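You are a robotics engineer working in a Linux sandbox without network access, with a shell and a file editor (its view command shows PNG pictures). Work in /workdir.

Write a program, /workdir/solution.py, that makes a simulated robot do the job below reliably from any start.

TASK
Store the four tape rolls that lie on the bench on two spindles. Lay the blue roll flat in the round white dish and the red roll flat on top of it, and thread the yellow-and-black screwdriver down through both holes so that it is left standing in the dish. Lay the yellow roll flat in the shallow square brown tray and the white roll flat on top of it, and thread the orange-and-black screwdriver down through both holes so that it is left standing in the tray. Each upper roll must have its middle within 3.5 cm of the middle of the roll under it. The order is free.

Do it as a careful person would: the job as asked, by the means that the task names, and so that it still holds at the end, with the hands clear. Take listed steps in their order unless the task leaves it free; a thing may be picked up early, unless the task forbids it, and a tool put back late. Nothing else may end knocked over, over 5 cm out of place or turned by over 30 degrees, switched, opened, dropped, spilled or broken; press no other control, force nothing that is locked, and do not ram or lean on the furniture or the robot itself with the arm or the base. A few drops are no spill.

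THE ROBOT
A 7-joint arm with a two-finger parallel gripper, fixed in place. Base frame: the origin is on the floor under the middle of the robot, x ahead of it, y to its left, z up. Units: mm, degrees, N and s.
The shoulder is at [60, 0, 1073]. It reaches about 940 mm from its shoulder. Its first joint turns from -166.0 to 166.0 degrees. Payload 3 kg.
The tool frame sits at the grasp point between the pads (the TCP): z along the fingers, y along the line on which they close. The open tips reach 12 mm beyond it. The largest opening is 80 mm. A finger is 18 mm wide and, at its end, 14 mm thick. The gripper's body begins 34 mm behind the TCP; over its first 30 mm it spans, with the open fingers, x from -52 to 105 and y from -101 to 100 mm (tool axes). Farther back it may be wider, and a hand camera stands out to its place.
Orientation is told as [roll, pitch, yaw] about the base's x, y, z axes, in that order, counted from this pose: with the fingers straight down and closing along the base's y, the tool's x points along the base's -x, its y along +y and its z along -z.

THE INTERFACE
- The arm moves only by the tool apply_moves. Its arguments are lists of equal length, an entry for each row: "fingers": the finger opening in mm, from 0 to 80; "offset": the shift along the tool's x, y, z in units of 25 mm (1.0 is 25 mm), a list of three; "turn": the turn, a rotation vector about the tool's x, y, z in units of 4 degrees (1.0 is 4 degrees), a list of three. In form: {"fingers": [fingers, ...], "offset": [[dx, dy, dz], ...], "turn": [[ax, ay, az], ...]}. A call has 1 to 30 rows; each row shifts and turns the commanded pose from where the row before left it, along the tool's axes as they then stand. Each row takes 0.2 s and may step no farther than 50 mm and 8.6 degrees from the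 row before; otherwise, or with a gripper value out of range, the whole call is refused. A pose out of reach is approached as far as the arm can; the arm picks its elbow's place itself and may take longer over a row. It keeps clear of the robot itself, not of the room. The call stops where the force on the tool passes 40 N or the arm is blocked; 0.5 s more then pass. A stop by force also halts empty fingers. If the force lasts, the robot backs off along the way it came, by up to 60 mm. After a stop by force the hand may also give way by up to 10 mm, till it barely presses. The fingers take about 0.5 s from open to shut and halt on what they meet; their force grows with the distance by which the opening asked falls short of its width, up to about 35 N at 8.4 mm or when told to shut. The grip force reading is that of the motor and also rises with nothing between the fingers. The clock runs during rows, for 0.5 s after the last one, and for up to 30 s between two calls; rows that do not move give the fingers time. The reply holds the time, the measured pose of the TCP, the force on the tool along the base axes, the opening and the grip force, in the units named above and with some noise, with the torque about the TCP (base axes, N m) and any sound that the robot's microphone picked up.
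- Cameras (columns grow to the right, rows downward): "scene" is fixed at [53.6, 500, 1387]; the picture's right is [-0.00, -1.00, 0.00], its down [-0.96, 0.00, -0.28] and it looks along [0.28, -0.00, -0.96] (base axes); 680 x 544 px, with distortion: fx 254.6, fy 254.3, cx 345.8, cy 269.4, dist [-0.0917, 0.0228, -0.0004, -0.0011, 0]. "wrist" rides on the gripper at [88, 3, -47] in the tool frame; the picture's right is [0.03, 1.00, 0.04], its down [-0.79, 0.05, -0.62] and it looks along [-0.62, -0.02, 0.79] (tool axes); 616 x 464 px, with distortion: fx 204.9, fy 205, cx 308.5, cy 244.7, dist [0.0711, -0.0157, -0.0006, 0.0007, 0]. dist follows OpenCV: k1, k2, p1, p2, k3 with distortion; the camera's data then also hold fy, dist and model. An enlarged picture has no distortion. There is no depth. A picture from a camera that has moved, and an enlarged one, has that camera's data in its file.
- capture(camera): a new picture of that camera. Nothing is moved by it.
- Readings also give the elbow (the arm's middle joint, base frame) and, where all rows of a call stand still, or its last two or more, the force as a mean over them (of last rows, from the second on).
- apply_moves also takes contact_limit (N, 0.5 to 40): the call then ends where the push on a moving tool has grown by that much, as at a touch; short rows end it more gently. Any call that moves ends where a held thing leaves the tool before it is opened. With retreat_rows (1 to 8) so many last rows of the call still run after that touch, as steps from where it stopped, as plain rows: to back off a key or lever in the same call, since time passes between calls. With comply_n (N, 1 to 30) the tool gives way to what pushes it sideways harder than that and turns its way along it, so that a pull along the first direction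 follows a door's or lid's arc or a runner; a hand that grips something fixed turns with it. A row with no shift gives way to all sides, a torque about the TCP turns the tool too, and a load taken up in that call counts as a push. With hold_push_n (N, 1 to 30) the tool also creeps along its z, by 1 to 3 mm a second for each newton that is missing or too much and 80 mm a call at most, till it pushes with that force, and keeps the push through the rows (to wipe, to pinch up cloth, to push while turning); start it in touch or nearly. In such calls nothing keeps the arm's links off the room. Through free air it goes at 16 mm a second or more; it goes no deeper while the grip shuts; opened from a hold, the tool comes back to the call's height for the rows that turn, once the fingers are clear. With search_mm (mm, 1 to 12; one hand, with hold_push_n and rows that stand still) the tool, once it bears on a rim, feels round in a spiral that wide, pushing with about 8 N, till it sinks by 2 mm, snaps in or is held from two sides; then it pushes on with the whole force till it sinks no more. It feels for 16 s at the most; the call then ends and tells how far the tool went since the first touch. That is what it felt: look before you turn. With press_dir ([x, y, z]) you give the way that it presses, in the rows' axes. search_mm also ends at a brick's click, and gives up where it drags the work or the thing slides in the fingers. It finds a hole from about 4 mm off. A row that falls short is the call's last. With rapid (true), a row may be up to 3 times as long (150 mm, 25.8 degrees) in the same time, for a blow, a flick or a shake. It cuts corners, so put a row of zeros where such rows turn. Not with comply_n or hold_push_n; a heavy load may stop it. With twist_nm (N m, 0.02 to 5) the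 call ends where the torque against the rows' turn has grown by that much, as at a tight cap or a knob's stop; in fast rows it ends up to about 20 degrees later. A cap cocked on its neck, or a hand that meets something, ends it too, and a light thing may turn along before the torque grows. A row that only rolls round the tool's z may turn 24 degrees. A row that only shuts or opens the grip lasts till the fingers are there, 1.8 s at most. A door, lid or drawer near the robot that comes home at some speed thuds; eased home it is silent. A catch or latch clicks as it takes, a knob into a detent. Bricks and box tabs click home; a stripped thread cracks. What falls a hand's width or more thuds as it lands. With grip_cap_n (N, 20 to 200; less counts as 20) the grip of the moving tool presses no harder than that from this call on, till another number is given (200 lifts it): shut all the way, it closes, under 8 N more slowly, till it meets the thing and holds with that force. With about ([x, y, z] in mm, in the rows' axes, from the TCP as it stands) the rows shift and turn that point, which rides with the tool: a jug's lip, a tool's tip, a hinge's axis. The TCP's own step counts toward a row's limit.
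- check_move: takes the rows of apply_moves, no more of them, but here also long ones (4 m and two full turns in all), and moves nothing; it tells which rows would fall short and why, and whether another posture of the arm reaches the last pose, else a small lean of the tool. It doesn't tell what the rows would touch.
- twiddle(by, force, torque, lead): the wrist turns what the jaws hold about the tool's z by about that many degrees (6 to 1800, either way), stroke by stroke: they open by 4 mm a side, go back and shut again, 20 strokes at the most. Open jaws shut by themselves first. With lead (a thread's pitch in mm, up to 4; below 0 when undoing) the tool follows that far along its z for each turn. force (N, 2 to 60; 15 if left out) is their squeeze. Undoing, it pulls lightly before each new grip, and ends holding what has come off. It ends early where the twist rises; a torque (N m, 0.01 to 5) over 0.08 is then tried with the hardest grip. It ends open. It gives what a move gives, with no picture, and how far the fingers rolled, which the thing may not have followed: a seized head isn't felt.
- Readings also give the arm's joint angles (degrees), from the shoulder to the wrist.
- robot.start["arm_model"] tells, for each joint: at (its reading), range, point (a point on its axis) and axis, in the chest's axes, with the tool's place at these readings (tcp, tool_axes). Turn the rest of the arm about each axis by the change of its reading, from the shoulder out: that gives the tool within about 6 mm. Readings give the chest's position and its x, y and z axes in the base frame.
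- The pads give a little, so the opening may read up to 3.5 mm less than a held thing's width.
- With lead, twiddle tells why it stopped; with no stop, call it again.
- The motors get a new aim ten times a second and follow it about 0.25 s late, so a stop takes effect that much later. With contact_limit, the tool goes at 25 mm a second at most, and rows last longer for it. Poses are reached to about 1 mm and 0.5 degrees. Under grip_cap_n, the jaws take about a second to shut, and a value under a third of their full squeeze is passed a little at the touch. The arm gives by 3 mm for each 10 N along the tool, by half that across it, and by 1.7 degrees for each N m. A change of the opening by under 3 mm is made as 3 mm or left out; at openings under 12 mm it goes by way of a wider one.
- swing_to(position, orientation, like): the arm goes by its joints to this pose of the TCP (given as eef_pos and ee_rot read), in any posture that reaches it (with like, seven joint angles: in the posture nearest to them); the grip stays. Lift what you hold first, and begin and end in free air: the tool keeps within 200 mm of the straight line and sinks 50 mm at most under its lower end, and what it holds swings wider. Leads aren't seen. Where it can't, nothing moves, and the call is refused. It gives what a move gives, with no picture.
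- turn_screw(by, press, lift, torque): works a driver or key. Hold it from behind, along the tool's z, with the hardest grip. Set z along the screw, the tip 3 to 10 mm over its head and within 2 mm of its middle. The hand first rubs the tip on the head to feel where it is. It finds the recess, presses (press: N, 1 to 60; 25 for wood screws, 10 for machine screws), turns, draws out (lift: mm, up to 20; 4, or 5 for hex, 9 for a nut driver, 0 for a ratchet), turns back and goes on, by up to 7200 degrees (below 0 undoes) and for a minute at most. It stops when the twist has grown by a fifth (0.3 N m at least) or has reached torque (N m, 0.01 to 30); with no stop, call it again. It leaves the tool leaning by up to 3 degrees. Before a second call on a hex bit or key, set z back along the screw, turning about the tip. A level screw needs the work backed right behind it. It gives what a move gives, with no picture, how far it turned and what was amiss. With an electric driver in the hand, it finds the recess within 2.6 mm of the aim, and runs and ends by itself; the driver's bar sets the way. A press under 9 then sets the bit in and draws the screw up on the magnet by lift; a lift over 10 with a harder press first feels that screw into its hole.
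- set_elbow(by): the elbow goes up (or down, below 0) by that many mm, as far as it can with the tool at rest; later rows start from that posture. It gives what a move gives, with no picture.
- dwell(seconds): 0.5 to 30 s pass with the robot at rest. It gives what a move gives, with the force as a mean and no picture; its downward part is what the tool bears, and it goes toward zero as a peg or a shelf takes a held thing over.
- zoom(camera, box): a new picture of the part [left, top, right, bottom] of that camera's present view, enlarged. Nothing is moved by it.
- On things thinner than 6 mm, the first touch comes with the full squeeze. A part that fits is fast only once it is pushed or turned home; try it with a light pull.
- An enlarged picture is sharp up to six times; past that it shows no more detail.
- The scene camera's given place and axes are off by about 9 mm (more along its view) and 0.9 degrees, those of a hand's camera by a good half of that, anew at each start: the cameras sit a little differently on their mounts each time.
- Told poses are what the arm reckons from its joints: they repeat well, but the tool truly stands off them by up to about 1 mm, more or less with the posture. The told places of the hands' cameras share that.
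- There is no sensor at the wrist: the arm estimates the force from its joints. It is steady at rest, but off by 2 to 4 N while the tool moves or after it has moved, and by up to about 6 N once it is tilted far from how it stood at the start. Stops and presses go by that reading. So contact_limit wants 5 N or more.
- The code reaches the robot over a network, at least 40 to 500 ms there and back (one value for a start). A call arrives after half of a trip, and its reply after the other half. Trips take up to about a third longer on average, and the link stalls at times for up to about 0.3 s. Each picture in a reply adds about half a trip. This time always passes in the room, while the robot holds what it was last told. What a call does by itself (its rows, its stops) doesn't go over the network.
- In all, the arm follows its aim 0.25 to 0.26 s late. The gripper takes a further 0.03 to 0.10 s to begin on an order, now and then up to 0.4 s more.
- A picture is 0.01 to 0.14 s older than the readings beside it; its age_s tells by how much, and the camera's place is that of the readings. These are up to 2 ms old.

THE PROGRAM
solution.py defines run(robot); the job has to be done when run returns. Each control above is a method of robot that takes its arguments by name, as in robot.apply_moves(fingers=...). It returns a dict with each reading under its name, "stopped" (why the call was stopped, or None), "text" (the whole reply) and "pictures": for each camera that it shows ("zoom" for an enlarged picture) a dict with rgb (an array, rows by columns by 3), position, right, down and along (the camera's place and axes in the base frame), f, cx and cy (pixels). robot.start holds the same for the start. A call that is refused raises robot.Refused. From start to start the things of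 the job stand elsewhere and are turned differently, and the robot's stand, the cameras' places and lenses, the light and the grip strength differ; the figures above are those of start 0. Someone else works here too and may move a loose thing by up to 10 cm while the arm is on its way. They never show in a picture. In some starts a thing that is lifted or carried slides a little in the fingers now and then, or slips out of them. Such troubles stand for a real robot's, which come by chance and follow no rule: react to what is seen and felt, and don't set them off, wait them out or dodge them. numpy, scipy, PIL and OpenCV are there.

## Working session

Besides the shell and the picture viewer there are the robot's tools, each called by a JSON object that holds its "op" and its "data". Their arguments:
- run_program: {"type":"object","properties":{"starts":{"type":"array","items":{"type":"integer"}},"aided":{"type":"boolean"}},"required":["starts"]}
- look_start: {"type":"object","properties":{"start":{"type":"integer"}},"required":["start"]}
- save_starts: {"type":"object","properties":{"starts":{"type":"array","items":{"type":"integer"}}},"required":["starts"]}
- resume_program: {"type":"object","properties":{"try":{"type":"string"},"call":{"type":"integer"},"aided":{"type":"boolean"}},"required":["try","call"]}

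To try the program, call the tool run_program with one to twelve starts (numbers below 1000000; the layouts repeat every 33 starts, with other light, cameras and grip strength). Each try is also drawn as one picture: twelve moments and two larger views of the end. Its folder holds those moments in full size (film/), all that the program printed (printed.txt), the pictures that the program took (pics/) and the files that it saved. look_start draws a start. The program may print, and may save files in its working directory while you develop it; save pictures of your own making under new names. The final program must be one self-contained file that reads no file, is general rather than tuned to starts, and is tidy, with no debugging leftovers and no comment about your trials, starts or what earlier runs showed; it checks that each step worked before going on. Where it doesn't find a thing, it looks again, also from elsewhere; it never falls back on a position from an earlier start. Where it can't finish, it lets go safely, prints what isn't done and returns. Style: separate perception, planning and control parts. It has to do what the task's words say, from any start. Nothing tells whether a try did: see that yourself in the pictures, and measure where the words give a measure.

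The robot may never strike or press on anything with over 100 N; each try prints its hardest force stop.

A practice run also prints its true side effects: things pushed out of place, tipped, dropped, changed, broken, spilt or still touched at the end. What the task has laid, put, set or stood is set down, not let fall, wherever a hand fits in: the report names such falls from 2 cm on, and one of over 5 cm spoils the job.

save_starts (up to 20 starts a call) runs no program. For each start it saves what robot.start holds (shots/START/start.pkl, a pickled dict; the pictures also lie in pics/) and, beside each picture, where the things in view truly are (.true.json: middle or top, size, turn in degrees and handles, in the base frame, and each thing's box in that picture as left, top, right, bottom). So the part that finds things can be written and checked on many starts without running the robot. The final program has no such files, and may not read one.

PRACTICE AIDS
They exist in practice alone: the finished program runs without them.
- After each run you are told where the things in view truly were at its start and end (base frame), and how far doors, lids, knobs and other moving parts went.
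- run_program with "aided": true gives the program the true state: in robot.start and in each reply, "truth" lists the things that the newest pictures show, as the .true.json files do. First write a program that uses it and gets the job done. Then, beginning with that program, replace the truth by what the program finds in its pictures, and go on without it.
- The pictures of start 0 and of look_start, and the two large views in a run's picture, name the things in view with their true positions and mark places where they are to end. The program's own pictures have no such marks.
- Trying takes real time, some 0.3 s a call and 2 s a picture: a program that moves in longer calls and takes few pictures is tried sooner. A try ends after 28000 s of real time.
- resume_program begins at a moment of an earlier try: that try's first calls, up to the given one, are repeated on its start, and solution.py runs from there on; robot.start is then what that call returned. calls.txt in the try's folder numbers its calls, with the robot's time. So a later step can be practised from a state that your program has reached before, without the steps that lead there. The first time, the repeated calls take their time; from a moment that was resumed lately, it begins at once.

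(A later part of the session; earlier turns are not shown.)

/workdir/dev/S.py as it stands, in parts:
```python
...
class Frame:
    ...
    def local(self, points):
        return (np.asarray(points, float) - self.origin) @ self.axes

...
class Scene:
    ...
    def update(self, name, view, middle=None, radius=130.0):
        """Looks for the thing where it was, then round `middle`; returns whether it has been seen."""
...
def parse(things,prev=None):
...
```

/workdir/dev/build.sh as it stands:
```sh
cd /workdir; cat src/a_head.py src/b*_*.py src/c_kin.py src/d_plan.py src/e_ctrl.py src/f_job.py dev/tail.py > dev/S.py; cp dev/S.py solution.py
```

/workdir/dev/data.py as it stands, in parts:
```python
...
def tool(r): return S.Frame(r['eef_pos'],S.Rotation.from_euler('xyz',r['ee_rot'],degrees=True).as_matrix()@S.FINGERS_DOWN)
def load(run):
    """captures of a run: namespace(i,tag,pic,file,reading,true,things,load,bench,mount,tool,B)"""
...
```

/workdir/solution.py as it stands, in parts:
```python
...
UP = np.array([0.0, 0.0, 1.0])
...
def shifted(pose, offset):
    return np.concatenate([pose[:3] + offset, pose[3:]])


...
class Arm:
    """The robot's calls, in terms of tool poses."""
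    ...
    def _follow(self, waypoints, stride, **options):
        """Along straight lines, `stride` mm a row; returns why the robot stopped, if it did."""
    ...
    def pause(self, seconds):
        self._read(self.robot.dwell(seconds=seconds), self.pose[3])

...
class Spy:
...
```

{"op": "run_program", "data": {"starts": [1,2,3,4,5,6,7,8], "aided": true}}

```text
start 1: the program ran to its end; ended at 307 s after 150 calls; force stops 0; side effects: none; picture: runs/012_start1/film.png
truly, at the start (base frame, mm): parcel tape roll middle [669.0, 240.0, 835.0], turned -143.0 degrees; trinket dish middle [630.0, 433.0, 823.0], turned 130.0 degrees; parcel tape roll middle [803.0, 127.0, 835.0], turned -20.0 degrees; flat screwdriver middle [263.0, 667.0, 827.0], turned -120.0 degrees; trinket dish top [630.0, 433.0, 819.0], turned 130.0 degrees; parcel tape roll middle [338.0, 600.0, 835.0], turned -162.0 degrees; brown tray top [485.0, 495.0, 815.0], turned -136.0 degrees; parcel tape roll middle [829.0, 368.0, 835.0], turned 136.0 degrees; cross screwdriver middle [189.0, 834.0, 827.0], turned 107.0 degrees; tray middle [485.0, 495.0, 826.0], turned -136.0 degrees; postal scale tare button middle [381.0, 808.0, 841.0], slid to -0.0 (shut 0.0, open 3.0)
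truly, at the end (base frame, mm): parcel tape roll middle [629.0, 429.0, 859.0], turned 97.0 degrees; trinket dish middle [630.0, 433.0, 823.0], turned 130.0 degrees; parcel tape roll middle [627.0, 429.0, 907.0], turned -79.0 degrees; flat screwdriver middle [644.0, 421.0, 926.0], turned 167.0 degrees; parcel tape roll middle [484.0, 494.0, 839.0], turned 146.0 degrees; parcel tape roll middle [484.0, 493.0, 887.0], turned 121.0 degrees; cross screwdriver middle [510.0, 478.0, 916.0], turned 152.0 degrees; tray middle [485.0, 495.0, 826.0], turned -136.0 degrees
truly, parts that move: postal scale tare button slides from 0 (shut) to 3 (open) mm: -0 at the start, -0 to -0 on the way, -0 at the end; order carton front flap turns from 0 (shut) to 170 (open) degrees: 143.5 at the start, 143.5 to 143.5 on the way, 143.5 at the end; order carton left flap turns from 0 (shut) to 170 (open) degrees: 144.7 at the start, 144.7 to 144.7 on the way, 144.7 at the end; order carton right flap turns from 0 (shut) to 170 (open) degrees: 150.5 at the start, 150.5 to 150.5 on the way, 150.5 at the end; barcode scanner power switch turns from -10 (shut) to 10 (open) degrees: -10 at the start, -10 to -10 on the way, -10 at the end; postal scale power switch turns from -10 (shut) to 10 (open) degrees: -10 at the start, -10 to -10 on the way, -10 at the end; label printer print button slides from 0 (shut) to 3 (open) mm: -0 at the start, -0 to -0 on the way, -0 at the end
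Both spindles are complete.

start 2: the program ran to its end; ended at 346 s after 172 calls; force stops 0; side effects: none; picture: runs/012_start2/film.png
truly, at the start (base frame, mm): parcel tape roll middle [608.0, 259.0, 844.0], turned 35.0 degrees; trinket dish middle [640.0, 454.0, 832.0], turned 82.0 degrees; parcel tape roll middle [791.0, 117.0, 844.0], turned -127.0 degrees; flat screwdriver middle [261.0, 716.0, 835.0], turned -137.0 degrees; trinket dish top [640.0, 454.0, 828.0], turned 82.0 degrees; parcel tape roll middle [347.0, 619.0, 844.0], turned 112.0 degrees; brown tray top [491.0, 539.0, 823.0], turned -124.0 degrees; parcel tape roll middle [773.0, 365.0, 844.0], turned 123.0 degrees; cross screwdriver middle [186.0, 891.0, 835.0], turned 146.0 degrees
truly, at the end (base frame, mm): parcel tape roll middle [639.0, 455.0, 868.0], turned -59.0 degrees; trinket dish middle [641.0, 454.0, 832.0], turned 82.0 degrees; parcel tape roll middle [637.0, 453.0, 916.0], turned -76.0 degrees; flat screwdriver middle [639.0, 431.0, 932.0], turned 105.0 degrees; parcel tape roll middle [487.0, 535.0, 848.0], turned 35.0 degrees; parcel tape roll middle [484.0, 532.0, 896.0], turned 88.0 degrees; cross screwdriver middle [511.0, 520.0, 924.0], turned 151.0 degrees; order carton front flap middle [758.0, 466.0, 968.0], turned to 147.6 degrees (shut 0.0, open 170.0)
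truly, parts that move: order carton front flap turns from 0 (shut) to 170 (open) degrees: 147.6 at the start, 147.6 to 147.6 on the way, 147.6 at the end; order carton left flap turns from 0 (shut) to 170 (open) degrees: 128.3 at the start, 128.3 to 128.3 on the way, 128.3 at the end; order carton right flap turns from 0 (shut) to 170 (open) degrees: 118.2 at the start, 118.2 to 118.2 on the way, 118.2 at the end; barcode scanner power switch turns from -10 (shut) to 10 (open) degrees: -10 at the start, -10 to -10 on the way, -10 at the end; postal scale tare button slides from 0 (shut) to 3 (open) mm: -0 at the start, -0 to -0 on the way, -0 at the end; postal scale power switch turns from -10 (shut) to 10 (open) degrees: -10 at the start, -10 to -10 on the way, -10 at the end; order carton back flap turns from 0 (shut) to 170 (open) degrees: 125.4 at the start, 125.4 to 125.4 on the way, 125.4 at the end; label printer print button slides from 0 (shut) to 3 (open) mm: -0 at the start, -0 to -0 on the way, -0 at the end
Both spindles are complete.

start 3: the program ran to its end; ended at 278 s after 151 calls; force stops 0; side effects: none; picture: runs/012_start3/film.png
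truly, at the start (base frame, mm): parcel tape roll middle [504.0, 228.0, 837.0], turned 149.0 degrees; trinket dish middle [588.0, 409.0, 825.0], turned -60.0 degrees; parcel tape roll middle [701.0, 78.0, 837.0], turned 93.0 degrees; flat screwdriver middle [204.0, 633.0, 828.0], turned -151.0 degrees; trinket dish top [588.0, 409.0, 821.0], turned -60.0 degrees; parcel tape roll middle [249.0, 499.0, 837.0], turned 123.0 degrees; brown tray top [424.0, 468.0, 816.0], turned -125.0 degrees; parcel tape roll middle [795.0, 311.0, 837.0], turned -38.0 degrees; cross screwdriver middle [126.0, 742.0, 828.0], turned 114.0 degrees; tray middle [424.0, 468.0, 828.0], turned -125.0 degrees; bike lamp box middle [419.0, 664.0, 835.0], turned -92.0 degrees; earphones box middle [595.0, 591.0, 830.0], turned -39.0 degrees; postal scale tare button middle [270.0, 787.0, 842.0], slid to -0.0 (shut 0.0, open 3.0); order carton left flap middle [733.0, 601.0, 949.0], turned to 159.3 degrees (shut 0.0, open 170.0)
truly, at the end (base frame, mm): parcel tape roll middle [588.0, 410.0, 861.0], turned -6.0 degrees; trinket dish middle [588.0, 409.0, 825.0], turned -60.0 degrees; parcel tape roll middle [588.0, 410.0, 909.0], turned 96.0 degrees; flat screwdriver middle [607.0, 414.0, 927.0], turned -169.0 degrees; parcel tape roll middle [424.0, 469.0, 841.0], turned 109.0 degrees; parcel tape roll middle [424.0, 467.0, 889.0], turned -32.0 degrees; cross screwdriver middle [444.0, 444.0, 918.0], turned 131.0 degrees; tray middle [424.0, 468.0, 828.0], turned -125.0 degrees
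truly, parts that move: postal scale tare button slides from 0 (shut) to 3 (open) mm: -0 at the start, -0 to -0 on the way, -0 at the end; order carton left flap turns from 0 (shut) to 170 (open) degrees: 159.3 at the start, 159.3 to 159.3 on the way, 159.3 at the end; order carton front flap turns from 0 (shut) to 170 (open) degrees: 133.7 at the start, 133.7 to 133.7 on the way, 133.7 at the end; barcode scanner power switch turns from -10 (shut) to 10 (open) degrees: -10 at the start, -10 to -10 on the way, -10 at the end; order carton back flap turns from 0 (shut) to 170 (open) degrees: 151.2 at the start, 151.2 to 151.2 on the way, 151.2 at the end; postal scale power switch turns from -10 (shut) to 10 (open) degrees: -10 at the start, -10 to -10 on the way, -10 at the end
Both spindles are complete.

start 4: the program ran to its end; ended at 317 s after 152 calls; force stops 0; side effects: none; picture: runs/012_start4/film.png
truly, at the start (base frame, mm): parcel tape roll middle [655.0, 231.0, 851.0], turned -118.0 degrees; trinket dish middle [647.0, 408.0, 839.0], turned -131.0 degrees; parcel tape roll middle [851.0, 90.0, 851.0], turned 19.0 degrees; flat screwdriver middle [278.0, 711.0, 842.0], turned -130.0 degrees; trinket dish top [647.0, 408.0, 835.0], turned -131.0 degrees; parcel tape roll middle [345.0, 574.0, 851.0], turned -39.0 degrees; brown tray top [502.0, 515.0, 830.0], turned -135.0 degrees; parcel tape roll middle [796.0, 286.0, 851.0], turned 30.0 degrees; cross screwdriver middle [205.0, 868.0, 842.0], turned 173.0 degrees
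truly, at the end (base frame, mm): parcel tape roll middle [645.0, 411.0, 875.0], turned -124.0 degrees; trinket dish middle [647.0, 408.0, 839.0], turned -132.0 degrees; parcel tape roll middle [650.0, 410.0, 923.0], turned 12.0 degrees; flat screwdriver middle [668.0, 415.0, 940.0], turned -171.0 degrees; parcel tape roll middle [504.0, 518.0, 855.0], turned -34.0 degrees; parcel tape roll middle [503.0, 518.0, 903.0], turned -6.0 degrees; cross screwdriver middle [205.0, 868.0, 842.0], turned 173.0 degrees; tray middle [502.0, 515.0, 842.0], turned -135.0 degrees
truly, parts that move: order carton front flap turns from 0 (shut) to 170 (open) degrees: 159.5 at the start, 159.5 to 159.5 on the way, 159.5 at the end; order carton right flap turns from 0 (shut) to 170 (open) degrees: 122.1 at the start, 122.1 to 122.1 on the way, 122.1 at the end; order carton left flap turns from 0 (shut) to 170 (open) degrees: 151 at the start, 151 to 151 on the way, 151 at the end; postal scale tare button slides from 0 (shut) to 3 (open) mm: -0 at the start, -0 to -0 on the way, -0 at the end; barcode scanner power switch turns from -10 (shut) to 10 (open) degrees: -10 at the start, -10 to -10 on the way, -10 at the end; postal scale power switch turns from -10 (shut) to 10 (open) degrees: -10 at the start, -10 to -10 on the way, -10 at the end
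Setback: the yellow screwdriver is nowhere to be seen.
Setback: there is no clear way to reach the orange screwdriver.
Setback: there is no clear way to reach the orange screwdriver.
Setback: there is no clear way to reach the orange screwdriver.
Setback: there is no clear way to reach the orange screwdriver.
Setback: there is no clear way to reach the orange screwdriver.
Setback: there is no clear way to reach the orange screwdriver.
Setback: there is no clear way to reach the orange screwdriver.
Not in place: orange screwdriver.

start 5: the program ran to its end; ended at 483 s after 217 calls; force stops 0; side effects: tape x20 tipped; tape x20 on the floor; tape x20 was dropped, not set down; picture: runs/012_start5/film.png
truly, at the start (base frame, mm): parcel tape roll middle [593.0, -352.0, 841.0], turned 157.0 degrees; trinket dish middle [750.0, -215.0, 829.0], turned -7.0 degrees; parcel tape roll middle [567.0, -528.0, 841.0], turned -172.0 degrees; flat screwdriver middle [722.0, 237.0, 832.0], turned 169.0 degrees; trinket dish top [750.0, -215.0, 825.0], turned -7.0 degrees; parcel tape roll middle [650.0, 123.0, 841.0], turned 67.0 degrees; brown tray top [727.0, -58.0, 820.0], turned 170.0 degrees; parcel tape roll middle [780.0, -380.0, 841.0], turned -163.0 degrees; cross screwdriver middle [727.0, 359.0, 832.0], turned -44.0 degrees
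truly, at the end (base frame, mm): parcel tape roll middle [751.0, -213.0, 865.0], turned 154.0 degrees; trinket dish middle [750.0, -215.0, 829.0], turned -7.0 degrees; parcel tape roll middle [142.0, -468.0, 21.0], turned 135.0 degrees; flat screwdriver middle [722.0, 237.0, 832.0], turned 169.0 degrees; parcel tape roll middle [732.0, -59.0, 845.0], turned 86.0 degrees; parcel tape roll middle [732.0, -64.0, 893.0], turned -153.0 degrees; cross screwdriver middle [746.0, -37.0, 922.0], turned -115.0 degrees; tray middle [727.0, -58.0, 832.0], turned 170.0 degrees
truly, parts that move: order carton front flap turns from 0 (shut) to 170 (open) degrees: 163.3 at the start, 163.3 to 163.3 on the way, 163.3 at the end; order carton right flap turns from 0 (shut) to 170 (open) degrees: 142.1 at the start, 142.1 to 142.1 on the way, 142.1 at the end; order carton left flap turns from 0 (shut) to 170 (open) degrees: 116.2 at the start, 116.2 to 116.2 on the way, 116.2 at the end; barcode scanner power switch turns from -10 (shut) to 10 (open) degrees: -10 at the start, -10 to -10 on the way, -10 at the end; postal scale tare button slides from 0 (shut) to 3 (open) mm: -0 at the start, -0 to -0 on the way, -0 at the end; postal scale power switch turns from -10 (shut) to 10 (open) degrees: -10 at the start, -10 to -10 on the way, -10 at the end
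Setback: the red roll has slipped out of the fingers.
Setback: the red roll is nowhere to be seen.
Setback: the red roll is nowhere to be seen.
Setback: the red roll is nowhere to be seen.
Setback: the red roll is nowhere to be seen.
Setback: the red roll is nowhere to be seen.
Setback: the red roll is nowhere to be seen.
Not in place: red roll, yellow screwdriver.

start 6: the program ran to its end; ended at 422 s after 232 calls; force stops 0; side effects: none; picture: runs/012_start6/film.png
truly, at the start (base frame, mm): parcel tape roll middle [572.0, 202.0, 843.0], turned -175.0 degrees; trinket dish middle [520.0, 346.0, 831.0], turned 123.0 degrees; parcel tape roll middle [734.0, 92.0, 843.0], turned 49.0 degrees; flat screwdriver middle [177.0, 638.0, 834.0], turned -139.0 degrees; trinket dish top [520.0, 346.0, 827.0], turned 123.0 degrees; parcel tape roll middle [269.0, 569.0, 843.0], turned -116.0 degrees; brown tray top [398.0, 477.0, 822.0], turned -133.0 degrees; parcel tape roll middle [709.0, 289.0, 843.0], turned -74.0 degrees; cross screwdriver middle [145.0, 822.0, 834.0], turned 128.0 degrees
truly, at the end (base frame, mm): parcel tape roll middle [519.0, 347.0, 867.0], turned -179.0 degrees; trinket dish middle [520.0, 346.0, 831.0], turned 123.0 degrees; parcel tape roll middle [518.0, 345.0, 915.0], turned 49.0 degrees; flat screwdriver middle [536.0, 340.0, 933.0], turned 158.0 degrees; parcel tape roll middle [398.0, 478.0, 847.0], turned -86.0 degrees; brown tray top [398.0, 477.0, 822.0], turned -133.0 degrees; parcel tape roll middle [399.0, 479.0, 895.0], turned -75.0 degrees; cross screwdriver middle [145.0, 822.0, 834.0], turned 128.0 degrees; tray middle [398.0, 477.0, 834.0], turned -133.0 degrees; order carton front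 flap middle [736.0, 519.0, 966.0], turned to 149.0 degrees (shut 0.0, open 170.0); earphones box middle [535.0, 558.0, 836.0], turned -26.0 degrees
truly, parts that move: order carton front flap turns from 0 (shut) to 170 (open) degrees: 149 at the start, 149 to 149 on the way, 149 at the end; order carton left flap turns from 0 (shut) to 170 (open) degrees: 138.9 at the start, 138.9 to 138.9 on the way, 138.9 at the end; postal scale tare button slides from 0 (shut) to 3 (open) mm: -0 at the start, -0 to -0 on the way, -0 at the end; postal scale power switch turns from -10 (shut) to 10 (open) degrees: -10 at the start, -10 to -10 on the way, -10 at the end; barcode scanner power switch turns from -10 (shut) to 10 (open) degrees: -10 at the start, -10 to -10 on the way, -10 at the end; order carton right flap turns from 0 (shut) to 170 (open) degrees: 133 at the start, 133 to 133 on the way, 133 at the end
Setback: there is no clear way to grip the yellow roll.
Setback: there is no clear way to grip the yellow roll.
Setback: there is no clear way to grip the yellow roll.
Setback: the white roll has slipped out of the fingers.
Setback: the orange screwdriver is nowhere to be seen.
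Setback: the orange screwdriver is nowhere to be seen.
Setback: the orange screwdriver is nowhere to be seen.
Setback: the orange screwdriver is nowhere to be seen.
Setback: the orange screwdriver is nowhere to be seen.
Setback: the orange screwdriver is nowhere to be seen.
Setback: the orange screwdriver is nowhere to be seen.
Not in place: orange screwdriver.

start 7: the program ran to its end; ended at 569 s after 279 calls; force stops 0; side effects: none; picture: runs/012_start7/film.png
truly, at the start (base frame, mm): parcel tape roll middle [636.0, 263.0, 848.0], turned -147.0 degrees; trinket dish middle [671.0, 455.0, 836.0], turned 164.0 degrees; parcel tape roll middle [828.0, 143.0, 848.0], turned 117.0 degrees; flat screwdriver middle [255.0, 728.0, 840.0], turned -155.0 degrees; trinket dish top [671.0, 455.0, 832.0], turned 164.0 degrees; parcel tape roll middle [315.0, 627.0, 848.0], turned -129.0 degrees; brown tray top [479.0, 564.0, 828.0], turned -128.0 degrees; parcel tape roll middle [794.0, 393.0, 848.0], turned 63.0 degrees; cross screwdriver middle [140.0, 887.0, 840.0], turned 141.0 degrees; tray middle [479.0, 564.0, 839.0], turned -128.0 degrees
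truly, at the end (base frame, mm): parcel tape roll middle [670.0, 455.0, 872.0], turned 99.0 degrees; trinket dish middle [671.0, 455.0, 836.0], turned 164.0 degrees; parcel tape roll middle [673.0, 455.0, 920.0], turned 157.0 degrees; flat screwdriver middle [664.0, 434.0, 938.0], turned 89.0 degrees; parcel tape roll middle [480.0, 566.0, 852.0], turned -171.0 degrees; brown tray top [479.0, 564.0, 828.0], turned -128.0 degrees; parcel tape roll middle [483.0, 565.0, 900.0], turned 62.0 degrees; cross screwdriver middle [511.0, 551.0, 927.0], turned 161.0 degrees
truly, parts that move: order carton left flap turns from 0 (shut) to 170 (open) degrees: 138.5 at the start, 138.5 to 138.5 on the way, 138.5 at the end; order carton front flap turns from 0 (shut) to 170 (open) degrees: 156.2 at the start, 156.2 to 156.2 on the way, 156.2 at the end; order carton back flap turns from 0 (shut) to 170 (open) degrees: 136.9 at the start, 136.9 to 136.9 on the way, 136.9 at the end; barcode scanner power switch turns from -10 (shut) to 10 (open) degrees: -10 at the start, -10 to -10 on the way, -10 at the end; postal scale tare button slides from 0 (shut) to 3 (open) mm: -0 at the start, -0 to -0 on the way, -0 at the end; postal scale power switch turns from -10 (shut) to 10 (open) degrees: -10 at the start, -10 to -10 on the way, -10 at the end; order carton right flap turns from 0 (shut) to 170 (open) degrees: 162.1 at the start, 162.1 to 162.1 on the way, 162.1 at the end
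Setback: the yellow screwdriver is nowhere to be seen.
Setback: the yellow screwdriver is nowhere to be seen.
Setback: the yellow screwdriver is nowhere to be seen.
Setback: the yellow screwdriver is nowhere to be seen.
Setback: the yellow screwdriver is nowhere to be seen.
Setback: the yellow screwdriver is nowhere to be seen.
Setback: the yellow screwdriver is nowhere to be seen.
Not in place: yellow screwdriver.

start 8: the program ran to its end; ended at 187 s after 90 calls; force stops 0; side effects: none; picture: runs/012_start8/film.png
truly, at the start (base frame, mm): parcel tape roll middle [593.0, 248.0, 847.0], turned -67.0 degrees; trinket dish middle [660.0, 409.0, 835.0], turned 52.0 degrees; parcel tape roll middle [801.0, 113.0, 847.0], turned -84.0 degrees; flat screwdriver middle [241.0, 684.0, 839.0], turned -145.0 degrees; trinket dish top [660.0, 409.0, 831.0], turned 52.0 degrees; parcel tape roll middle [281.0, 574.0, 847.0], turned 132.0 degrees; brown tray top [455.0, 481.0, 827.0], turned 47.0 degrees; parcel tape roll middle [813.0, 387.0, 847.0], turned -113.0 degrees; cross screwdriver middle [110.0, 798.0, 839.0], turned 46.0 degrees
truly, at the end (base frame, mm): parcel tape roll middle [658.0, 410.0, 871.0], turned -35.0 degrees; trinket dish middle [660.0, 409.0, 835.0], turned 52.0 degrees; parcel tape roll middle [657.0, 410.0, 919.0], turned -73.0 degrees; flat screwdriver middle [241.0, 684.0, 839.0], turned -145.0 degrees; parcel tape roll middle [281.0, 574.0, 847.0], turned 132.0 degrees; brown tray top [455.0, 481.0, 827.0], turned 47.0 degrees; parcel tape roll middle [813.0, 387.0, 847.0], turned -113.0 degrees; cross screwdriver middle [110.0, 798.0, 839.0], turned 46.0 degrees; order carton front flap middle [793.0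, 451.0, 984.0], turned to 122.2 degrees (shut 0.0, open 170.0); order carton left flap middle [647.0, 585.0, 963.0], turned to 154.8 degrees (shut 0.0, open 170.0)
truly, parts that move: order carton left flap turns from 0 (shut) to 170 (open) degrees: 154.8 at the start, 154.8 to 154.8 on the way, 154.8 at the end; order carton front flap turns from 0 (shut) to 170 (open) degrees: 122.2 at the start, 122.2 to 122.2 on the way, 122.2 at the end; order carton back flap turns from 0 (shut) to 170 (open) degrees: 120.3 at the start, 120.3 to 120.3 on the way, 120.3 at the end; order carton right flap turns from 0 (shut) to 170 (open) degrees: 122.4 at the start, 122.4 to 122.4 on the way, 122.4 at the end
Setback: there is no clear way to grip the yellow roll.
Setback: there is no clear way to grip the yellow roll.
Setback: there is no clear way to grip the yellow roll.
Setback: there is no clear way to grip the yellow roll.
Setback: there is no clear way to grip the yellow roll.
Setback: there is no clear way to grip the yellow roll.
Setback: there is no clear way to grip the yellow roll.
Setback: there is no clear way to reach the yellow screwdriver.
Setback: there is no clear way to reach the yellow screwdriver.
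Setback: there is no clear way to reach the yellow screwdriver.
Setback: there is no clear way to reach the yellow screwdriver.
Setback: there is no clear way to reach the yellow screwdriver.
Setback: there is no clear way to reach the yellow screwdriver.
Setback: there is no clear way to reach the yellow screwdriver.
Not in place: yellow roll, white roll, yellow screwdriver, orange screwdriver.
```

```bash
cd /workdir && python3 dev/sm.py 012 | cut -c1-200 | awk '!s[$2 $3 $4 $5 $6 $7 $8 $9 $10 $11]++'
```

```text
012_start1 calls 150 marks 28 dB 1.3 off [4, 2, 1, 1] tilt 77 74
     NONE 144:red 146:red
012_start2 calls 172 marks 18 dB 0.4 off [2, 3, 6, 4] tilt 89 74
     NONE 121:sy 123:sy 125:sy 158:so 165:sy 167:sy 169:sy
     COST 85:grip white roll=636, 127:grip orange sd=inf
012_start3 calls 151 marks 24 dB -0.1 off [1, 0, 1, 2] tilt 76 74
     67 stopped _lay/_set_down/feel stopped in row 5: the force on the tool changed by as much as was asked; the co
     NONE 142:tray 144:tray
     ERR 55:blue=182 86:red=332 141:so=5 148:tray=6
012_start4 calls 152 marks 25 dB 0.5 off [4, 5, 4, 1] tilt 73 0
     82 stopped _lay/_set_down/feel stopped in row 6: the force on the tool changed by as much as was asked; the co
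     138 SETBACK the yellow screwdriver is nowhere to be seen [-178.  443. 1214.  119.    0.   -3.]
     147 SETBACK there is no clear way to reach the orange screwdriver [ 563.   22. 1211.    3.    0.   -3.]
     NONE 122:sy 124:sy 126:sy 128:sy 130:sy 132:sy 134:sy 136:sy 138:sy 141:sy 143:sy 145:sy
     COST 147:grip orange sd=inf, 147:reach orange sd=inf, 147:grip orange sd=inf, 147:reach orange sd=inf, 147:grip orange sd=inf, 147:reach orange sd=inf, 147:grip orange sd=inf, 147:reach orange sd
012_start5 calls 217 marks 27 dB 0.2 off [2, 660, 5, 5] tilt 0 74
     77 stopped _pick_up stopped in row 5: the held thing left the tool; the commanded pose is now the measured one
     78 SLIP the red roll has slipped out of the fingers
     95 SETBACK the red roll is nowhere to be seen [ 509.  234. 1214.   28.    0.   -3.]
     NONE 80:red 82:red 84:red 86:red 88:red 90:red 92:red 95:red 97:red 99:red 101:red 103:red 105:red 107:red
     COST 146:get a view=inf, 162:get a view=inf, 176:grip white roll=397
012_start6 calls 232 marks 24 dB 0.4 off [1, 2, 1, 1] tilt 77 0
     64 SETBACK there is no clear way to grip the yellow roll [506. 306. 958. 160.   0.  -0.]
     104 stopped _pick_up stopped in row 6: the held thing left the tool; the commanded pose is now the measured on
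     105 SLIP the white roll has slipped out of the fingers
     154 SETBACK the orange screwdriver is nowhere to be seen [ -80.  332. 1212.   97.   -0.   -3.]
     190 SETBACK the orange screwdriver is nowhere to be seen [-192.  439. 1229.  120.   -0.   -3.]
012_start7 calls 279 marks 25 dB 0.7 off [1, 3, 2, 3] tilt 88 69
     138 SETBACK the yellow screwdriver is nowhere to be seen [-158.  455. 1217.  116.    0.   -4.]
     154 SETBACK the yellow screwdriver is nowhere to be seen [-162.  455. 1213.  116.    0.   -3.]
     170 SETBACK the yellow screwdriver is nowhere to be seen [-160.  456. 1211.  116.   -0.   -3.]
     186 SETBACK the yellow screwdriver is nowhere to be seen [-156.  457. 1215.  115.    0.   -3.]
     202 SETBACK the yellow screwdriver is nowhere to be seen [-159.  456. 1211.  116.   -0.   -3.]
     NONE 122:sy 124:sy 126:sy 128:sy 130:sy 132:sy 134:sy 136:sy 138:sy 140:sy 142:sy 144:sy 146:sy 148:sy
     COST 86:grip white roll=879, 234:grip orange sd=inf
012_start8 calls 90 marks 23 dB 0.6 off [2, 1, 197, 564] tilt 0 0
     82 SETBACK there is no clear way to reach the yellow screwdriver [ 676.  371. 1009.  210.   -1.   24.]
```

```bash
cd /workdir && grep -h -B6 -A3 SLIP runs/012_start5/dev.txt runs/012_start6/dev.txt | cut -c1-170; grep -h ' held .* roll' runs/012_start[2456]/dev.txt | cut -c1-150
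```

```text
70  plan travel cost 11 ok 81/81 [708. -32. 937. 120.  -0.   2.] cpu 33
72  again red roll 0.94 0.94 1.9 best 0.94 0.94
72  seen red roll 0.94 0.94 [ 567. -529.  817.] err [ 0.1 -1.   0.2] tilt 0.0/0
74  again red roll 0.88 0.77 0.4 best 0.88 0.77
74  seen red roll 0.88 0.77 [ 567. -529.  817.] err [-0.2 -0.8  0.2] tilt 0.0/0
77 stopped _pick_up stopped in row 5: the held thing left the tool; the commanded pose is now the measured one
78 SLIP the red roll has slipped out of the fingers
78 STEP red roll 2
78  plan get a view cost 19 ok 60/60 [ 512. -525. 1079.   -6.    0.  -15.] cpu 34
80  seen red roll NONE
--
97  plan grip the white roll cost 48 ok 205/230 [709. 245. 853.   0.   0.   0.] cpu 44
99  again white roll 0.97 0.94 0.4 best 0.97 0.94
99  seen white roll 0.97 0.94 [708. 288. 819.] err [-0.5 -0.8  0.4] tilt 0.0/0
101  again white roll 0.95 0.78 1.0 best 0.95 0.78
101  seen white roll 0.95 0.78 [708. 287. 819.] err [-1.2 -1.5  0.4] tilt 0.0/0
104 stopped _pick_up stopped in row 6: the held thing left the tool; the commanded pose is now the measured one
105 SLIP the white roll has slipped out of the fingers
105 STEP white roll 2
105  plan get a view cost 10 ok 60/60 [ 655.  285. 1081.    4.    0.  -15.] cpu 45
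107  seen white roll 0.97 1.00 [707. 272. 819.] err [-0.3 -0.7  0.4] tilt 0.0/0
49  held blue roll 0.07 0.37 [  4.3 -44.3  33. ] [  4.8 -43.2  34.1] err [-1.6 -0.8 -0.1] tilt 0.3/0 | was err [-0.4 -0.9  1.1] tilt 0.3/0
64  held yellow roll 0.83 0.39 [-0.4 43.3 34. ] [-5.  47.8 36.2] err [ 2.   4.5 -1. ] tilt 0.8/0 | was err [-2.4  0.   1.2] tilt 0.4/0
79  held red roll 0.36 0.29 [  0.4 -43.7  33.6] [  3.3 -41.6  34.2] err [-2.  -0.1  0.9] tilt 0.4/0 | was err [0.8 1.9 1.5] tilt 0.3/0
95  held white roll 0.60 0.29 [-13.4 -43.4  30.2] [-16.7 -48.4  33.2] err [-0.4  4.7 -2.6] tilt 3.1/1 | was err [-0.3  0.7  1.5] tilt 0.5/1
49  held blue roll 0.51 0.28 [  0.4 -43.2  34.6] [  3.2 -41.   34.3] err [ 1.3 -2.1  1.3] tilt 0.8/0 | was err [-0.3  0.7  1. ] tilt 0.3/0
64  held yellow roll 0.77 0.28 [-0.5 42.8 33.4] [-0.5 46.1 33.9] err [-1.7 -1.7 -0.1] tilt 1.4/0 | was err [-1.5  1.9  0.3] tilt 0.4/0
79  held red roll 0.12 0.36 [  0.2 -42.9  34.7] [ 11.6 -38.4  32.9] err [ 1.8 -6.   8.1] tilt 5.6/11 | was err [-5.   1.9  6.3] tilt 0.3/11
97  held white roll 0.70 0.29 [  0.3 -44.1  33.9] [  0.8 -43.4  34.5] err [0.2 0.5 0.3] tilt 0.5/1 | was err [0.2 1.5 0.9] tilt 0.3/1
49  held blue roll 0.28 0.20 [ -0.3 -43.2  34. ] [  1.3 -42.8  34.2] err [ 0.4 -3.7  0.7] tilt 1.9/0 | was err [ 0.6 -2.9  0.9] tilt 0.5/0
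64  held yellow roll 0.91 0.35 [-0.2 43.9 35.2] [-0.1 46.7 36.4] err [-4.3 -0.4 -0.5] tilt 1.6/0 | was err [-2.3  1.5  0.8] tilt 0.3/0
185  held white roll 0.66 0.34 [-13.5 -44.   32. ] [ -9.2 -46.4  41.1] err [ 2.9  2.8 -1.7] tilt 9.7/11 | was err [-1.2  4.3  5.2] tilt 0.3/11
58  held blue roll 0.39 0.28 [ -0.5 -44.   33.5] [ -0.6 -43.5  34. ] err [ 1.6 -0.1  0.2] tilt 0.1/0 | was err [1.9 0.  0.6] tilt 0.5/0
76  held yellow roll 0.25 0.35 [ 8.7 43.2 32.9] [ 9.2 42.4 33.5] err [-0.5 -0.8 -0.3] tilt 0.3/0 | was err [-0.1 -0.1  0.5] tilt 0.1/0
91  held red roll 0.88 0.32 [ 0.6 43.2 34.6] [ 0.3 43.9 35.5] err [ 0.6 -0.5 -0.4] tilt 0.5/0 | was err [ 0.3 -1.3  0.5] tilt 0.3/0
116  held white roll 0.73 0.29 [ 0.1 43.3 34.2] [-0.5 42.3 34.6] err [-0.9 -0.8 -0.2] tilt 0.4/0 | was err [-1.6  0.2  0.2] tilt 0.4/0
```

```bash
cd /workdir && cat > dev/lg.py <<'EOF'
import pickle,sys; sys.path.insert(0,'/workdir/dev')
import S,numpy as np
L=pickle.load(open('/workdir/runs/'+sys.argv[1]+'/log.pkl','rb')); t={}
for i,(n,kw,r) in enumerate(L):
    new=S.parse(r.get('truth',[]),t); t.update(new)
    if int(sys.argv[2])<=i<=int(sys.argv[3]):
        print(i,n[:5],kw.get('tag','')[-22:],len(kw.get('offset',[])) or '',r.get('time',''),np.round(r.get('eef_pos',[])),np.round(r.get('ee_rot',[])),r.get('width',''),r.get('grasp_force',''),(r.get('stopped') or '')[11:45],*[(*map(int,x['centre']),int(x['yaw']),x.get('tilt')) if k in new else '-' for k in sys.argv[4:] for x in [t[k]]],[l for l in r['text'].split('\n') if 'sound' in l or 'heard' in l] or '')
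EOF
python3 dev/lg.py 012_start5 73 80 red; python3 dev/lg.py 012_start6 101 107 white; python3 dev/lg.py 012_start4 74 85 red;  python3 dev/lg.py 012_start5 180 191 white
```

```text
73 apply _pick_up/_seize 3 125.6 [ 530. -551.  887.] [  0.   0. 120.] 37.8 0.1  (567, -528, 841, -172, 0) 
74 captu _pick_up/_seize   [] []    (567, -528, 841, -172, 0) 
75 apply _pick_up/_seize/feel 11 129.3 [ 529. -550.  852.] [  0.   0. 120.] 37.8 0.0  (567, -528, 841, -172, 0) 
76 apply _pick_up/_seize/grip 3 130.9 [ 529. -550.  851.] [  0.   0. 120.] 16.4 22.2  (568, -528, 841, -172, 0) 
77 apply _pick_up 5 132.8 [ 528. -552.  932.] [ -0.  -0. 120.] 0.0 17.6 row 5: the held thing left the too (483, -557, 822, 166, 50) 
78 dwell _pick_up  134.0 [ 528. -552.  932.] [ -0.  -0. 120.] 0.0 17.7  (180, -465, 27, -177, 172) ['heard: thud, thud']
79 apply find 18 138.4 [ 512. -524. 1080.] [  0. -15.  -7.] 0.0 17.5  (142, -468, 21, 135, 180) 
80 captu find   [] []    (142, -468, 21, 135, 180) 
101 captu _pick_up/_seize   [] []    (709, 289, 843, -74, 0) 
102 apply _pick_up/_seize/feel 11 172.9 [708. 244. 853.] [ 0. -0.  0.] 37.8 0.1  (709, 289, 843, -74, 0) 
103 apply _pick_up/_seize/grip 3 174.2 [708. 244. 853.] [ 0. -0.  0.] 16.8 20.8  (709, 288, 843, -74, 0) 
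104 apply _pick_up 6 175.9 [708. 245. 929.] [-0.  0. -0.] 0.0 16.3 row 6: the held thing left the too (707, 273, 843, -76, 0) 
105 dwell _pick_up  176.9 [708. 245. 929.] [-0.  0. -0.] 0.0 16.4  (707, 273, 843, -76, 0) 
106 apply find 5 178.5 [ 654.  284. 1081.] [ -0. -15.   4.] 0.0 16.4  (707, 273, 843, -76, 0) 
107 captu find   [] []    (707, 273, 843, -76, 0) 
74 captu _pick_up/_seize   [] []    (851, 90, 851, 19, 0) 
75 apply _pick_up/_seize/feel 11 140.1 [839.  48. 862.] [ -0.  -0. 165.] 38.6 0.1  (851, 90, 851, 19, 0) 
76 apply _pick_up/_seize/grip 3 141.7 [840.  48. 862.] [ -0.  -0. 165.] 16.2 33.4  (852, 89, 851, 18, 0) 
77 apply _pick_up 5 143.5 [838.  48. 942.] [  0.  -0. 165.] 15.9 33.0  (854, 88, 924, 18, 11) 
78 apply _lay 20 148.9 [600. 404. 980.] [ -0.   0. 160.] 15.9 32.7  (620, 442, 963, 12, 11) 
79 captu _lay   [] []    (620, 442, 963, 12, 11) 
80 apply _lay/_set_down 3 151.1 [631. 372. 975.] [ -0.  -0. 160.] 15.9 33.0  (651, 410, 958, 12, 11) 
81 apply _lay/_set_down/feel 7 153.3 [631. 371. 944.] [ -0.  -0. 160.] 16.2 33.1  (650, 410, 927, 12, 6) 
82 apply _lay/_set_down/feel 7 155.2 [630. 370. 941.] [ -0.  -0. 160.] 15.9 33.0 row 6: the force on the tool chang (649, 410, 925, 11, 3) 
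83 dwell _lay/_set_down/feel  156.5 [630. 370. 941.] [ -0.  -0. 160.] 15.9 33.0  (649, 410, 925, 11, 3) 
84 apply _set_down/_let_go/grip 3 157.9 [630. 370. 941.] [ -0.   0. 160.] 27.0 0.0  (650, 410, 923, 12, 0) 
85 apply _lay/_set_down 5 159.7 [ 631.  370. 1021.] [ -0.   0. 160.] 27.0 0.1  (650, 410, 923, 12, 0) 
180 captu _pick_up/_seize   [] []    (780, -380, 841, -163, 0) 
181 apply _pick_up/_seize/feel 11 401.9 [ 743. -402.  852.] [  0.  24. 120.] 37.8 0.0  (780, -380, 841, -163, 0) 
182 apply _pick_up/_seize/grip 3 403.4 [ 743. -402.  852.] [ -0.  24. 120.] 16.8 22.3  (780, -381, 841, -163, 0) 
183 apply _pick_up 5 405.2 [ 733. -386.  928.] [  0.  24. 120.] 16.8 21.7  (770, -366, 916, -164, 1) 
184 apply _lay 30 412.4 [694. -44. 948.] [  0.  24. 130.] 16.4 22.6  (729, -20, 932, -152, 11) 
185 captu _lay   [] []    (729, -20, 932, -152, 11) 
186 apply _lay/_set_down 3 414.5 [696. -87. 953.] [  0.  14. 130.] 16.0 22.2  (730, -61, 936, -152, 4) 
187 apply _lay/_set_down/feel 7 416.6 [697. -88. 920.] [  0.  14. 130.] 16.0 21.7  (731, -63, 902, -152, 4) 
188 apply _lay/_set_down/feel 6 418.9 [696. -87. 913.] [  0.  14. 130.] 16.0 22.1 row 6: the force on the tool chang (730, -62, 896, -152, 3) 
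189 dwell _lay/_set_down/feel  420.2 [696. -88. 913.] [  0.  14. 130.] 16.0 22.2  (730, -62, 896, -152, 3) 
190 apply _set_down/_let_go/grip 3 421.7 [696. -88. 913.] [  0.  14. 130.] 26.9 0.0  (732, -65, 893, -153, 0) 
191 apply _lay/_set_down 5 423.5 [696. -87. 992.] [  0.  14. 130.] 26.9 0.1  (732, -65, 893, -153, 0) 
```

View /workdir/runs/012_start5/film.png

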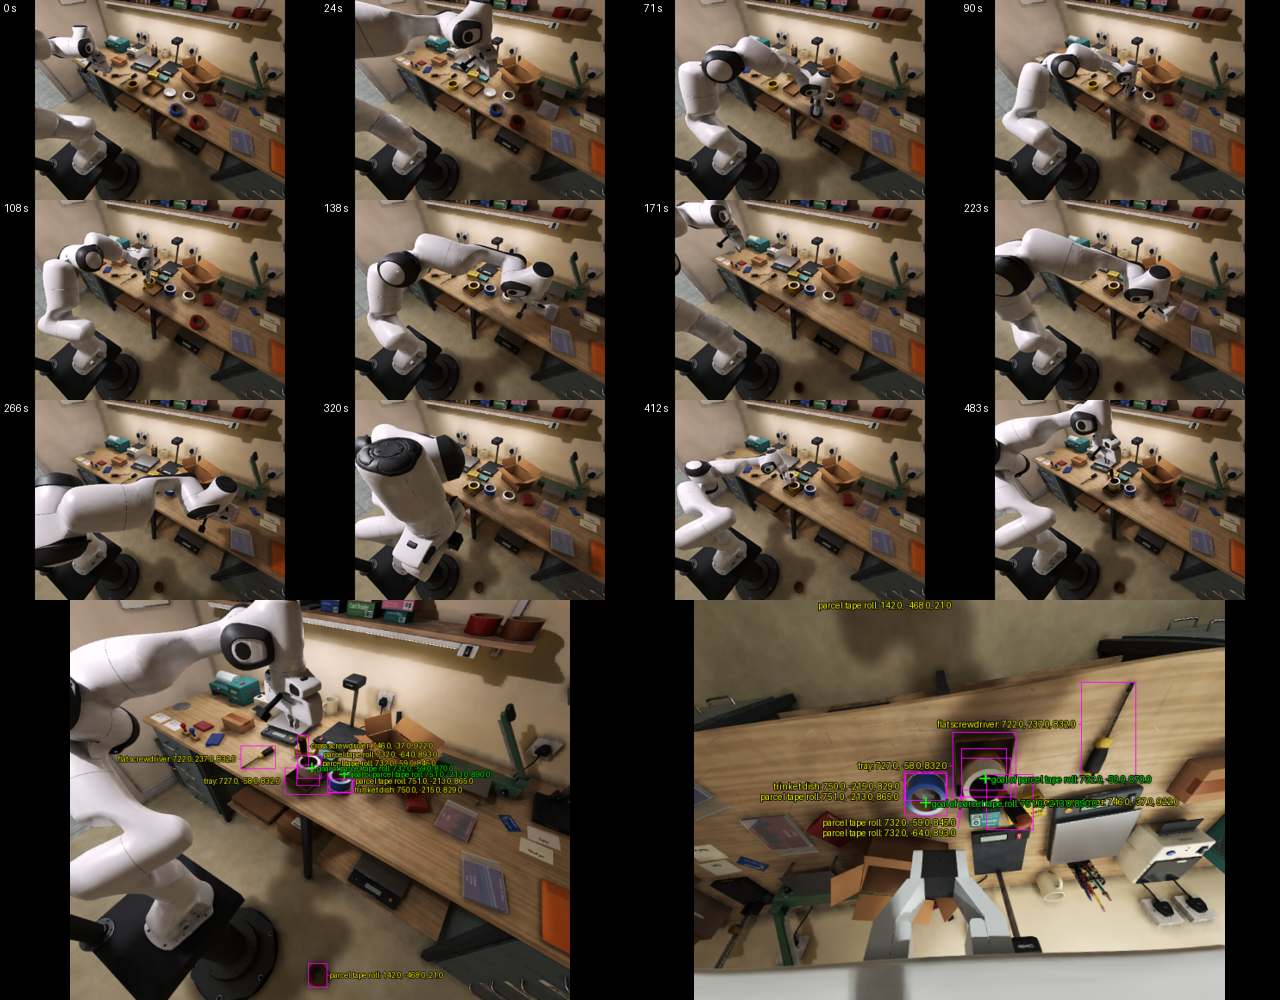

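```bash
cd /workdir
cat > dev/slides.py <<'EOF'
import pickle,sys,glob; sys.path.insert(0,'/workdir/dev')
import S,numpy as np
from data import tool
for run in sorted(r for a in sys.argv[1:] for r in glob.glob('/workdir/runs/'+a+'*')):
    L=pickle.load(open(run+'/log.pkl','rb')); t={}; held=None; out=[]
    for i,(n,kw,r) in enumerate(L):
        new=S.parse(r.get('truth',[]),t); t.update(new)
        if n!='apply_moves': continue
        T=tool(r); closed=kw['fingers'][-1]==0 and r['width']>2
        if closed and not held:
            k=min(t,key=lambda k:np.linalg.norm(T.local(t[k].get('handles',[t[k]['centre']])[0] if k[0]=='s' else t[k]['centre']))+99*(k in('dish','tray'))); held=[k,T.local(t[k]['centre']),r['time'],T.origin]; out.append('%s(%.0fN)'%(k,r['grasp_force']))
        elif held and closed and held[0] in new:
            p=T.local(t[held[0]]['centre'])
            if 4<np.linalg.norm(p-held[1])<60: out.append('[%d slide %s t%.1f dz%.0f tilt%s]'%(i,(p-held[1]).round(),r['time']-held[2],T.origin[2]-held[3][2],t[held[0]]['tilt'])); 
            if np.linalg.norm(p-held[1])<60: held[1]=p
        elif held and not closed:
            if kw['fingers'][-1]==0: out.append('[%d OUT t%.1f d%s]'%(i,r['time']-held[2],(T.origin-held[3]).round()))
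            held=None
    print(run.split('/')[-1],*out)
EOF
python3 dev/slides.py 008 009 011 012
```

```text
008_start17 blue(39N) [23 slide [ 3. -0.  4.] t8.6 dz86 tilt1]
008_start2 blue(23N)
008_start4 blue(33N) yellow(33N) white(34N) red(33N) sy(33N) so(33N) so(33N)
009_start1 blue(38N) yellow(38N) white(38N) red(38N) sy(38N) so(38N)
009_start17 blue(39N)
009_start19 blue(26N) yellow(26N) white(26N) [47 slide [-4.  2. -0.] t7.4 dz93 tilt1] red(26N) sy(26N) so(26N) so(26N)
009_start2 blue(23N) yellow(23N) white(23N) red(23N) sy(23N) so(23N) so(23N) so(23N)
009_start3 blue(26N)
009_start30 blue(28N)
009_start5 blue(21N) yellow(22N)
009_start8 blue(22N) yellow(22N) white(22N) red(22N) sy(22N) so(22N)
011_start0 blue(35N) yellow(35N) red(35N) white(35N) sy(35N) so(35N)
012_start1 blue(38N) yellow(39N) red(38N) white(38N) sy(39N) so(38N)
012_start2 blue(23N) yellow(23N) red(23N) white(23N) sy(22N) so(23N) so(23N)
012_start3 blue(26N) yellow(26N) red(26N) white(26N) sy(26N) so(26N)
012_start4 blue(33N) yellow(33N) red(33N) [77 slide [ 3. -1.  6.] t1.8 dz80 tilt11] white(33N) sy(33N)
012_start5 blue(22N) yellow(22N) red(22N) [77 OUT t1.9 d[-1. -2. 81.]] white(22N) [184 slide [2. 0. 6.] t9.0 dz96 tilt11] so(22N)
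012_start6 blue(21N) yellow(21N) red(21N) white(21N) [104 OUT t1.7 d[ 1.  1. 76.]] white(21N) sy(21N)
012_start7 blue(28N) yellow(28N) red(28N) white(28N) sy(28N) so(28N) so(28N)
012_start8 blue(22N) red(22N)
```

```bash
cd /workdir && cat > dev/exp.sh <<'EOF'
# builds solution.py = library + dev tail + the experiment in /tmp/exp.py (defines experiment(spy, arm, show))
cd /workdir; sh dev/build.sh; cat /tmp/exp.py >> solution.py; cat >> solution.py <<'EOT'
def run(robot):
    spy=Spy(robot); arm=Arm(spy)
    def show(*keys): print(spy.log[-1][2].get('time'),arm.pose.round(),arm.width,*[(*map(int,x['centre']),int(x['yaw']),x.get('tilt')) for k in keys for x in [spy.t[k]]])
    experiment(spy,arm,show)
EOT
EOF
cat > /tmp/exp.py <<'EOF'
def experiment(spy,arm,show):
    arm.opening=0.0; show('red')
    print(arm._follow([shifted(arm.pose,81*UP)],18)); show('red'); arm.pause(.5); show('red')
EOF
sh dev/exp.sh; sed -n 74,80p runs/012_start5/calls.txt | cut -c1-100
```

```text
74 125.8 s capture
75 129.3 s apply_moves
76 130.9 s apply_moves
77 132.8 s apply_moves
78 134.0 s dwell
79 138.4 s apply_moves
80 138.7 s capture
```

{"op": "resume_program", "data": {"try": "012_start5", "call": 76, "aided": true}}

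```text
start 5: the program ran to its end; ended at 134 s after 2 calls; force stops 0; side effects: tape x20 on the floor; tape x20 was dropped, not set down; picture: runs/013_start5/film.png
truly, at the start (base frame, mm): parcel tape roll middle [593.0, -352.0, 841.0], turned 157.0 degrees; trinket dish middle [750.0, -215.0, 829.0], turned -7.0 degrees; parcel tape roll middle [567.0, -528.0, 841.0], turned -172.0 degrees; flat screwdriver middle [722.0, 237.0, 832.0], turned 169.0 degrees; trinket dish top [750.0, -215.0, 825.0], turned -7.0 degrees; parcel tape roll middle [650.0, 123.0, 841.0], turned 67.0 degrees; brown tray top [727.0, -58.0, 820.0], turned 170.0 degrees; parcel tape roll middle [780.0, -380.0, 841.0], turned -163.0 degrees; cross screwdriver middle [727.0, 359.0, 832.0], turned -44.0 degrees
truly, at the end (base frame, mm): parcel tape roll middle [751.0, -213.0, 865.0], turned 154.0 degrees; trinket dish middle [750.0, -215.0, 829.0], turned -7.0 degrees; parcel tape roll middle [307.0, -611.0, 29.0], turned -66.0 degrees; trinket dish top [750.0, -215.0, 825.0], turned -7.0 degrees; parcel tape roll middle [732.0, -59.0, 845.0], turned 86.0 degrees; brown tray top [727.0, -58.0, 820.0], turned 170.0 degrees; parcel tape roll middle [780.0, -380.0, 841.0], turned -163.0 degrees; sleeved disc case middle [606.0, -834.0, 822.0], turned -82.0 degrees; sleeved disc case middle [834.0, -716.0, 822.0], turned -98.0 degrees; order carton right flap middle [939.0, -504.0, 964.0], turned to 142.1 degrees (shut 0.0, open 170.0)
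truly, parts that move: order carton front flap turns from 0 (shut) to 170 (open) degrees: 163.3 at the start, 163.3 to 163.3 on the way, 163.3 at the end; order carton right flap turns from 0 (shut) to 170 (open) degrees: 142.1 at the start, 142.1 to 142.1 on the way, 142.1 at the end; barcode scanner power switch turns from -10 (shut) to 10 (open) degrees: -10 at the start, -10 to -10 on the way, -10 at the end; postal scale tare button slides from 0 (shut) to 3 (open) mm: -0 at the start, -0 to -0 on the way, -0 at the end; postal scale power switch turns from -10 (shut) to 10 (open) degrees: -10 at the start, -10 to -10 on the way, -10 at the end
130.9 [ 529. -550.  852.  120.    0.    0.] 16.4 (568, -528, 841, -172, 0)
stopped in row 5: the held thing left the tool; the commanded pose is now the measured one
132.8 [ 529. -550.  933.  120.    0.    0.] 0.0 (469, -552, 791, 173, 74)
134.1 [ 529. -550.  933.  120.    0.    0.] 0.0 (313, -600, 31, -89, 12)
```

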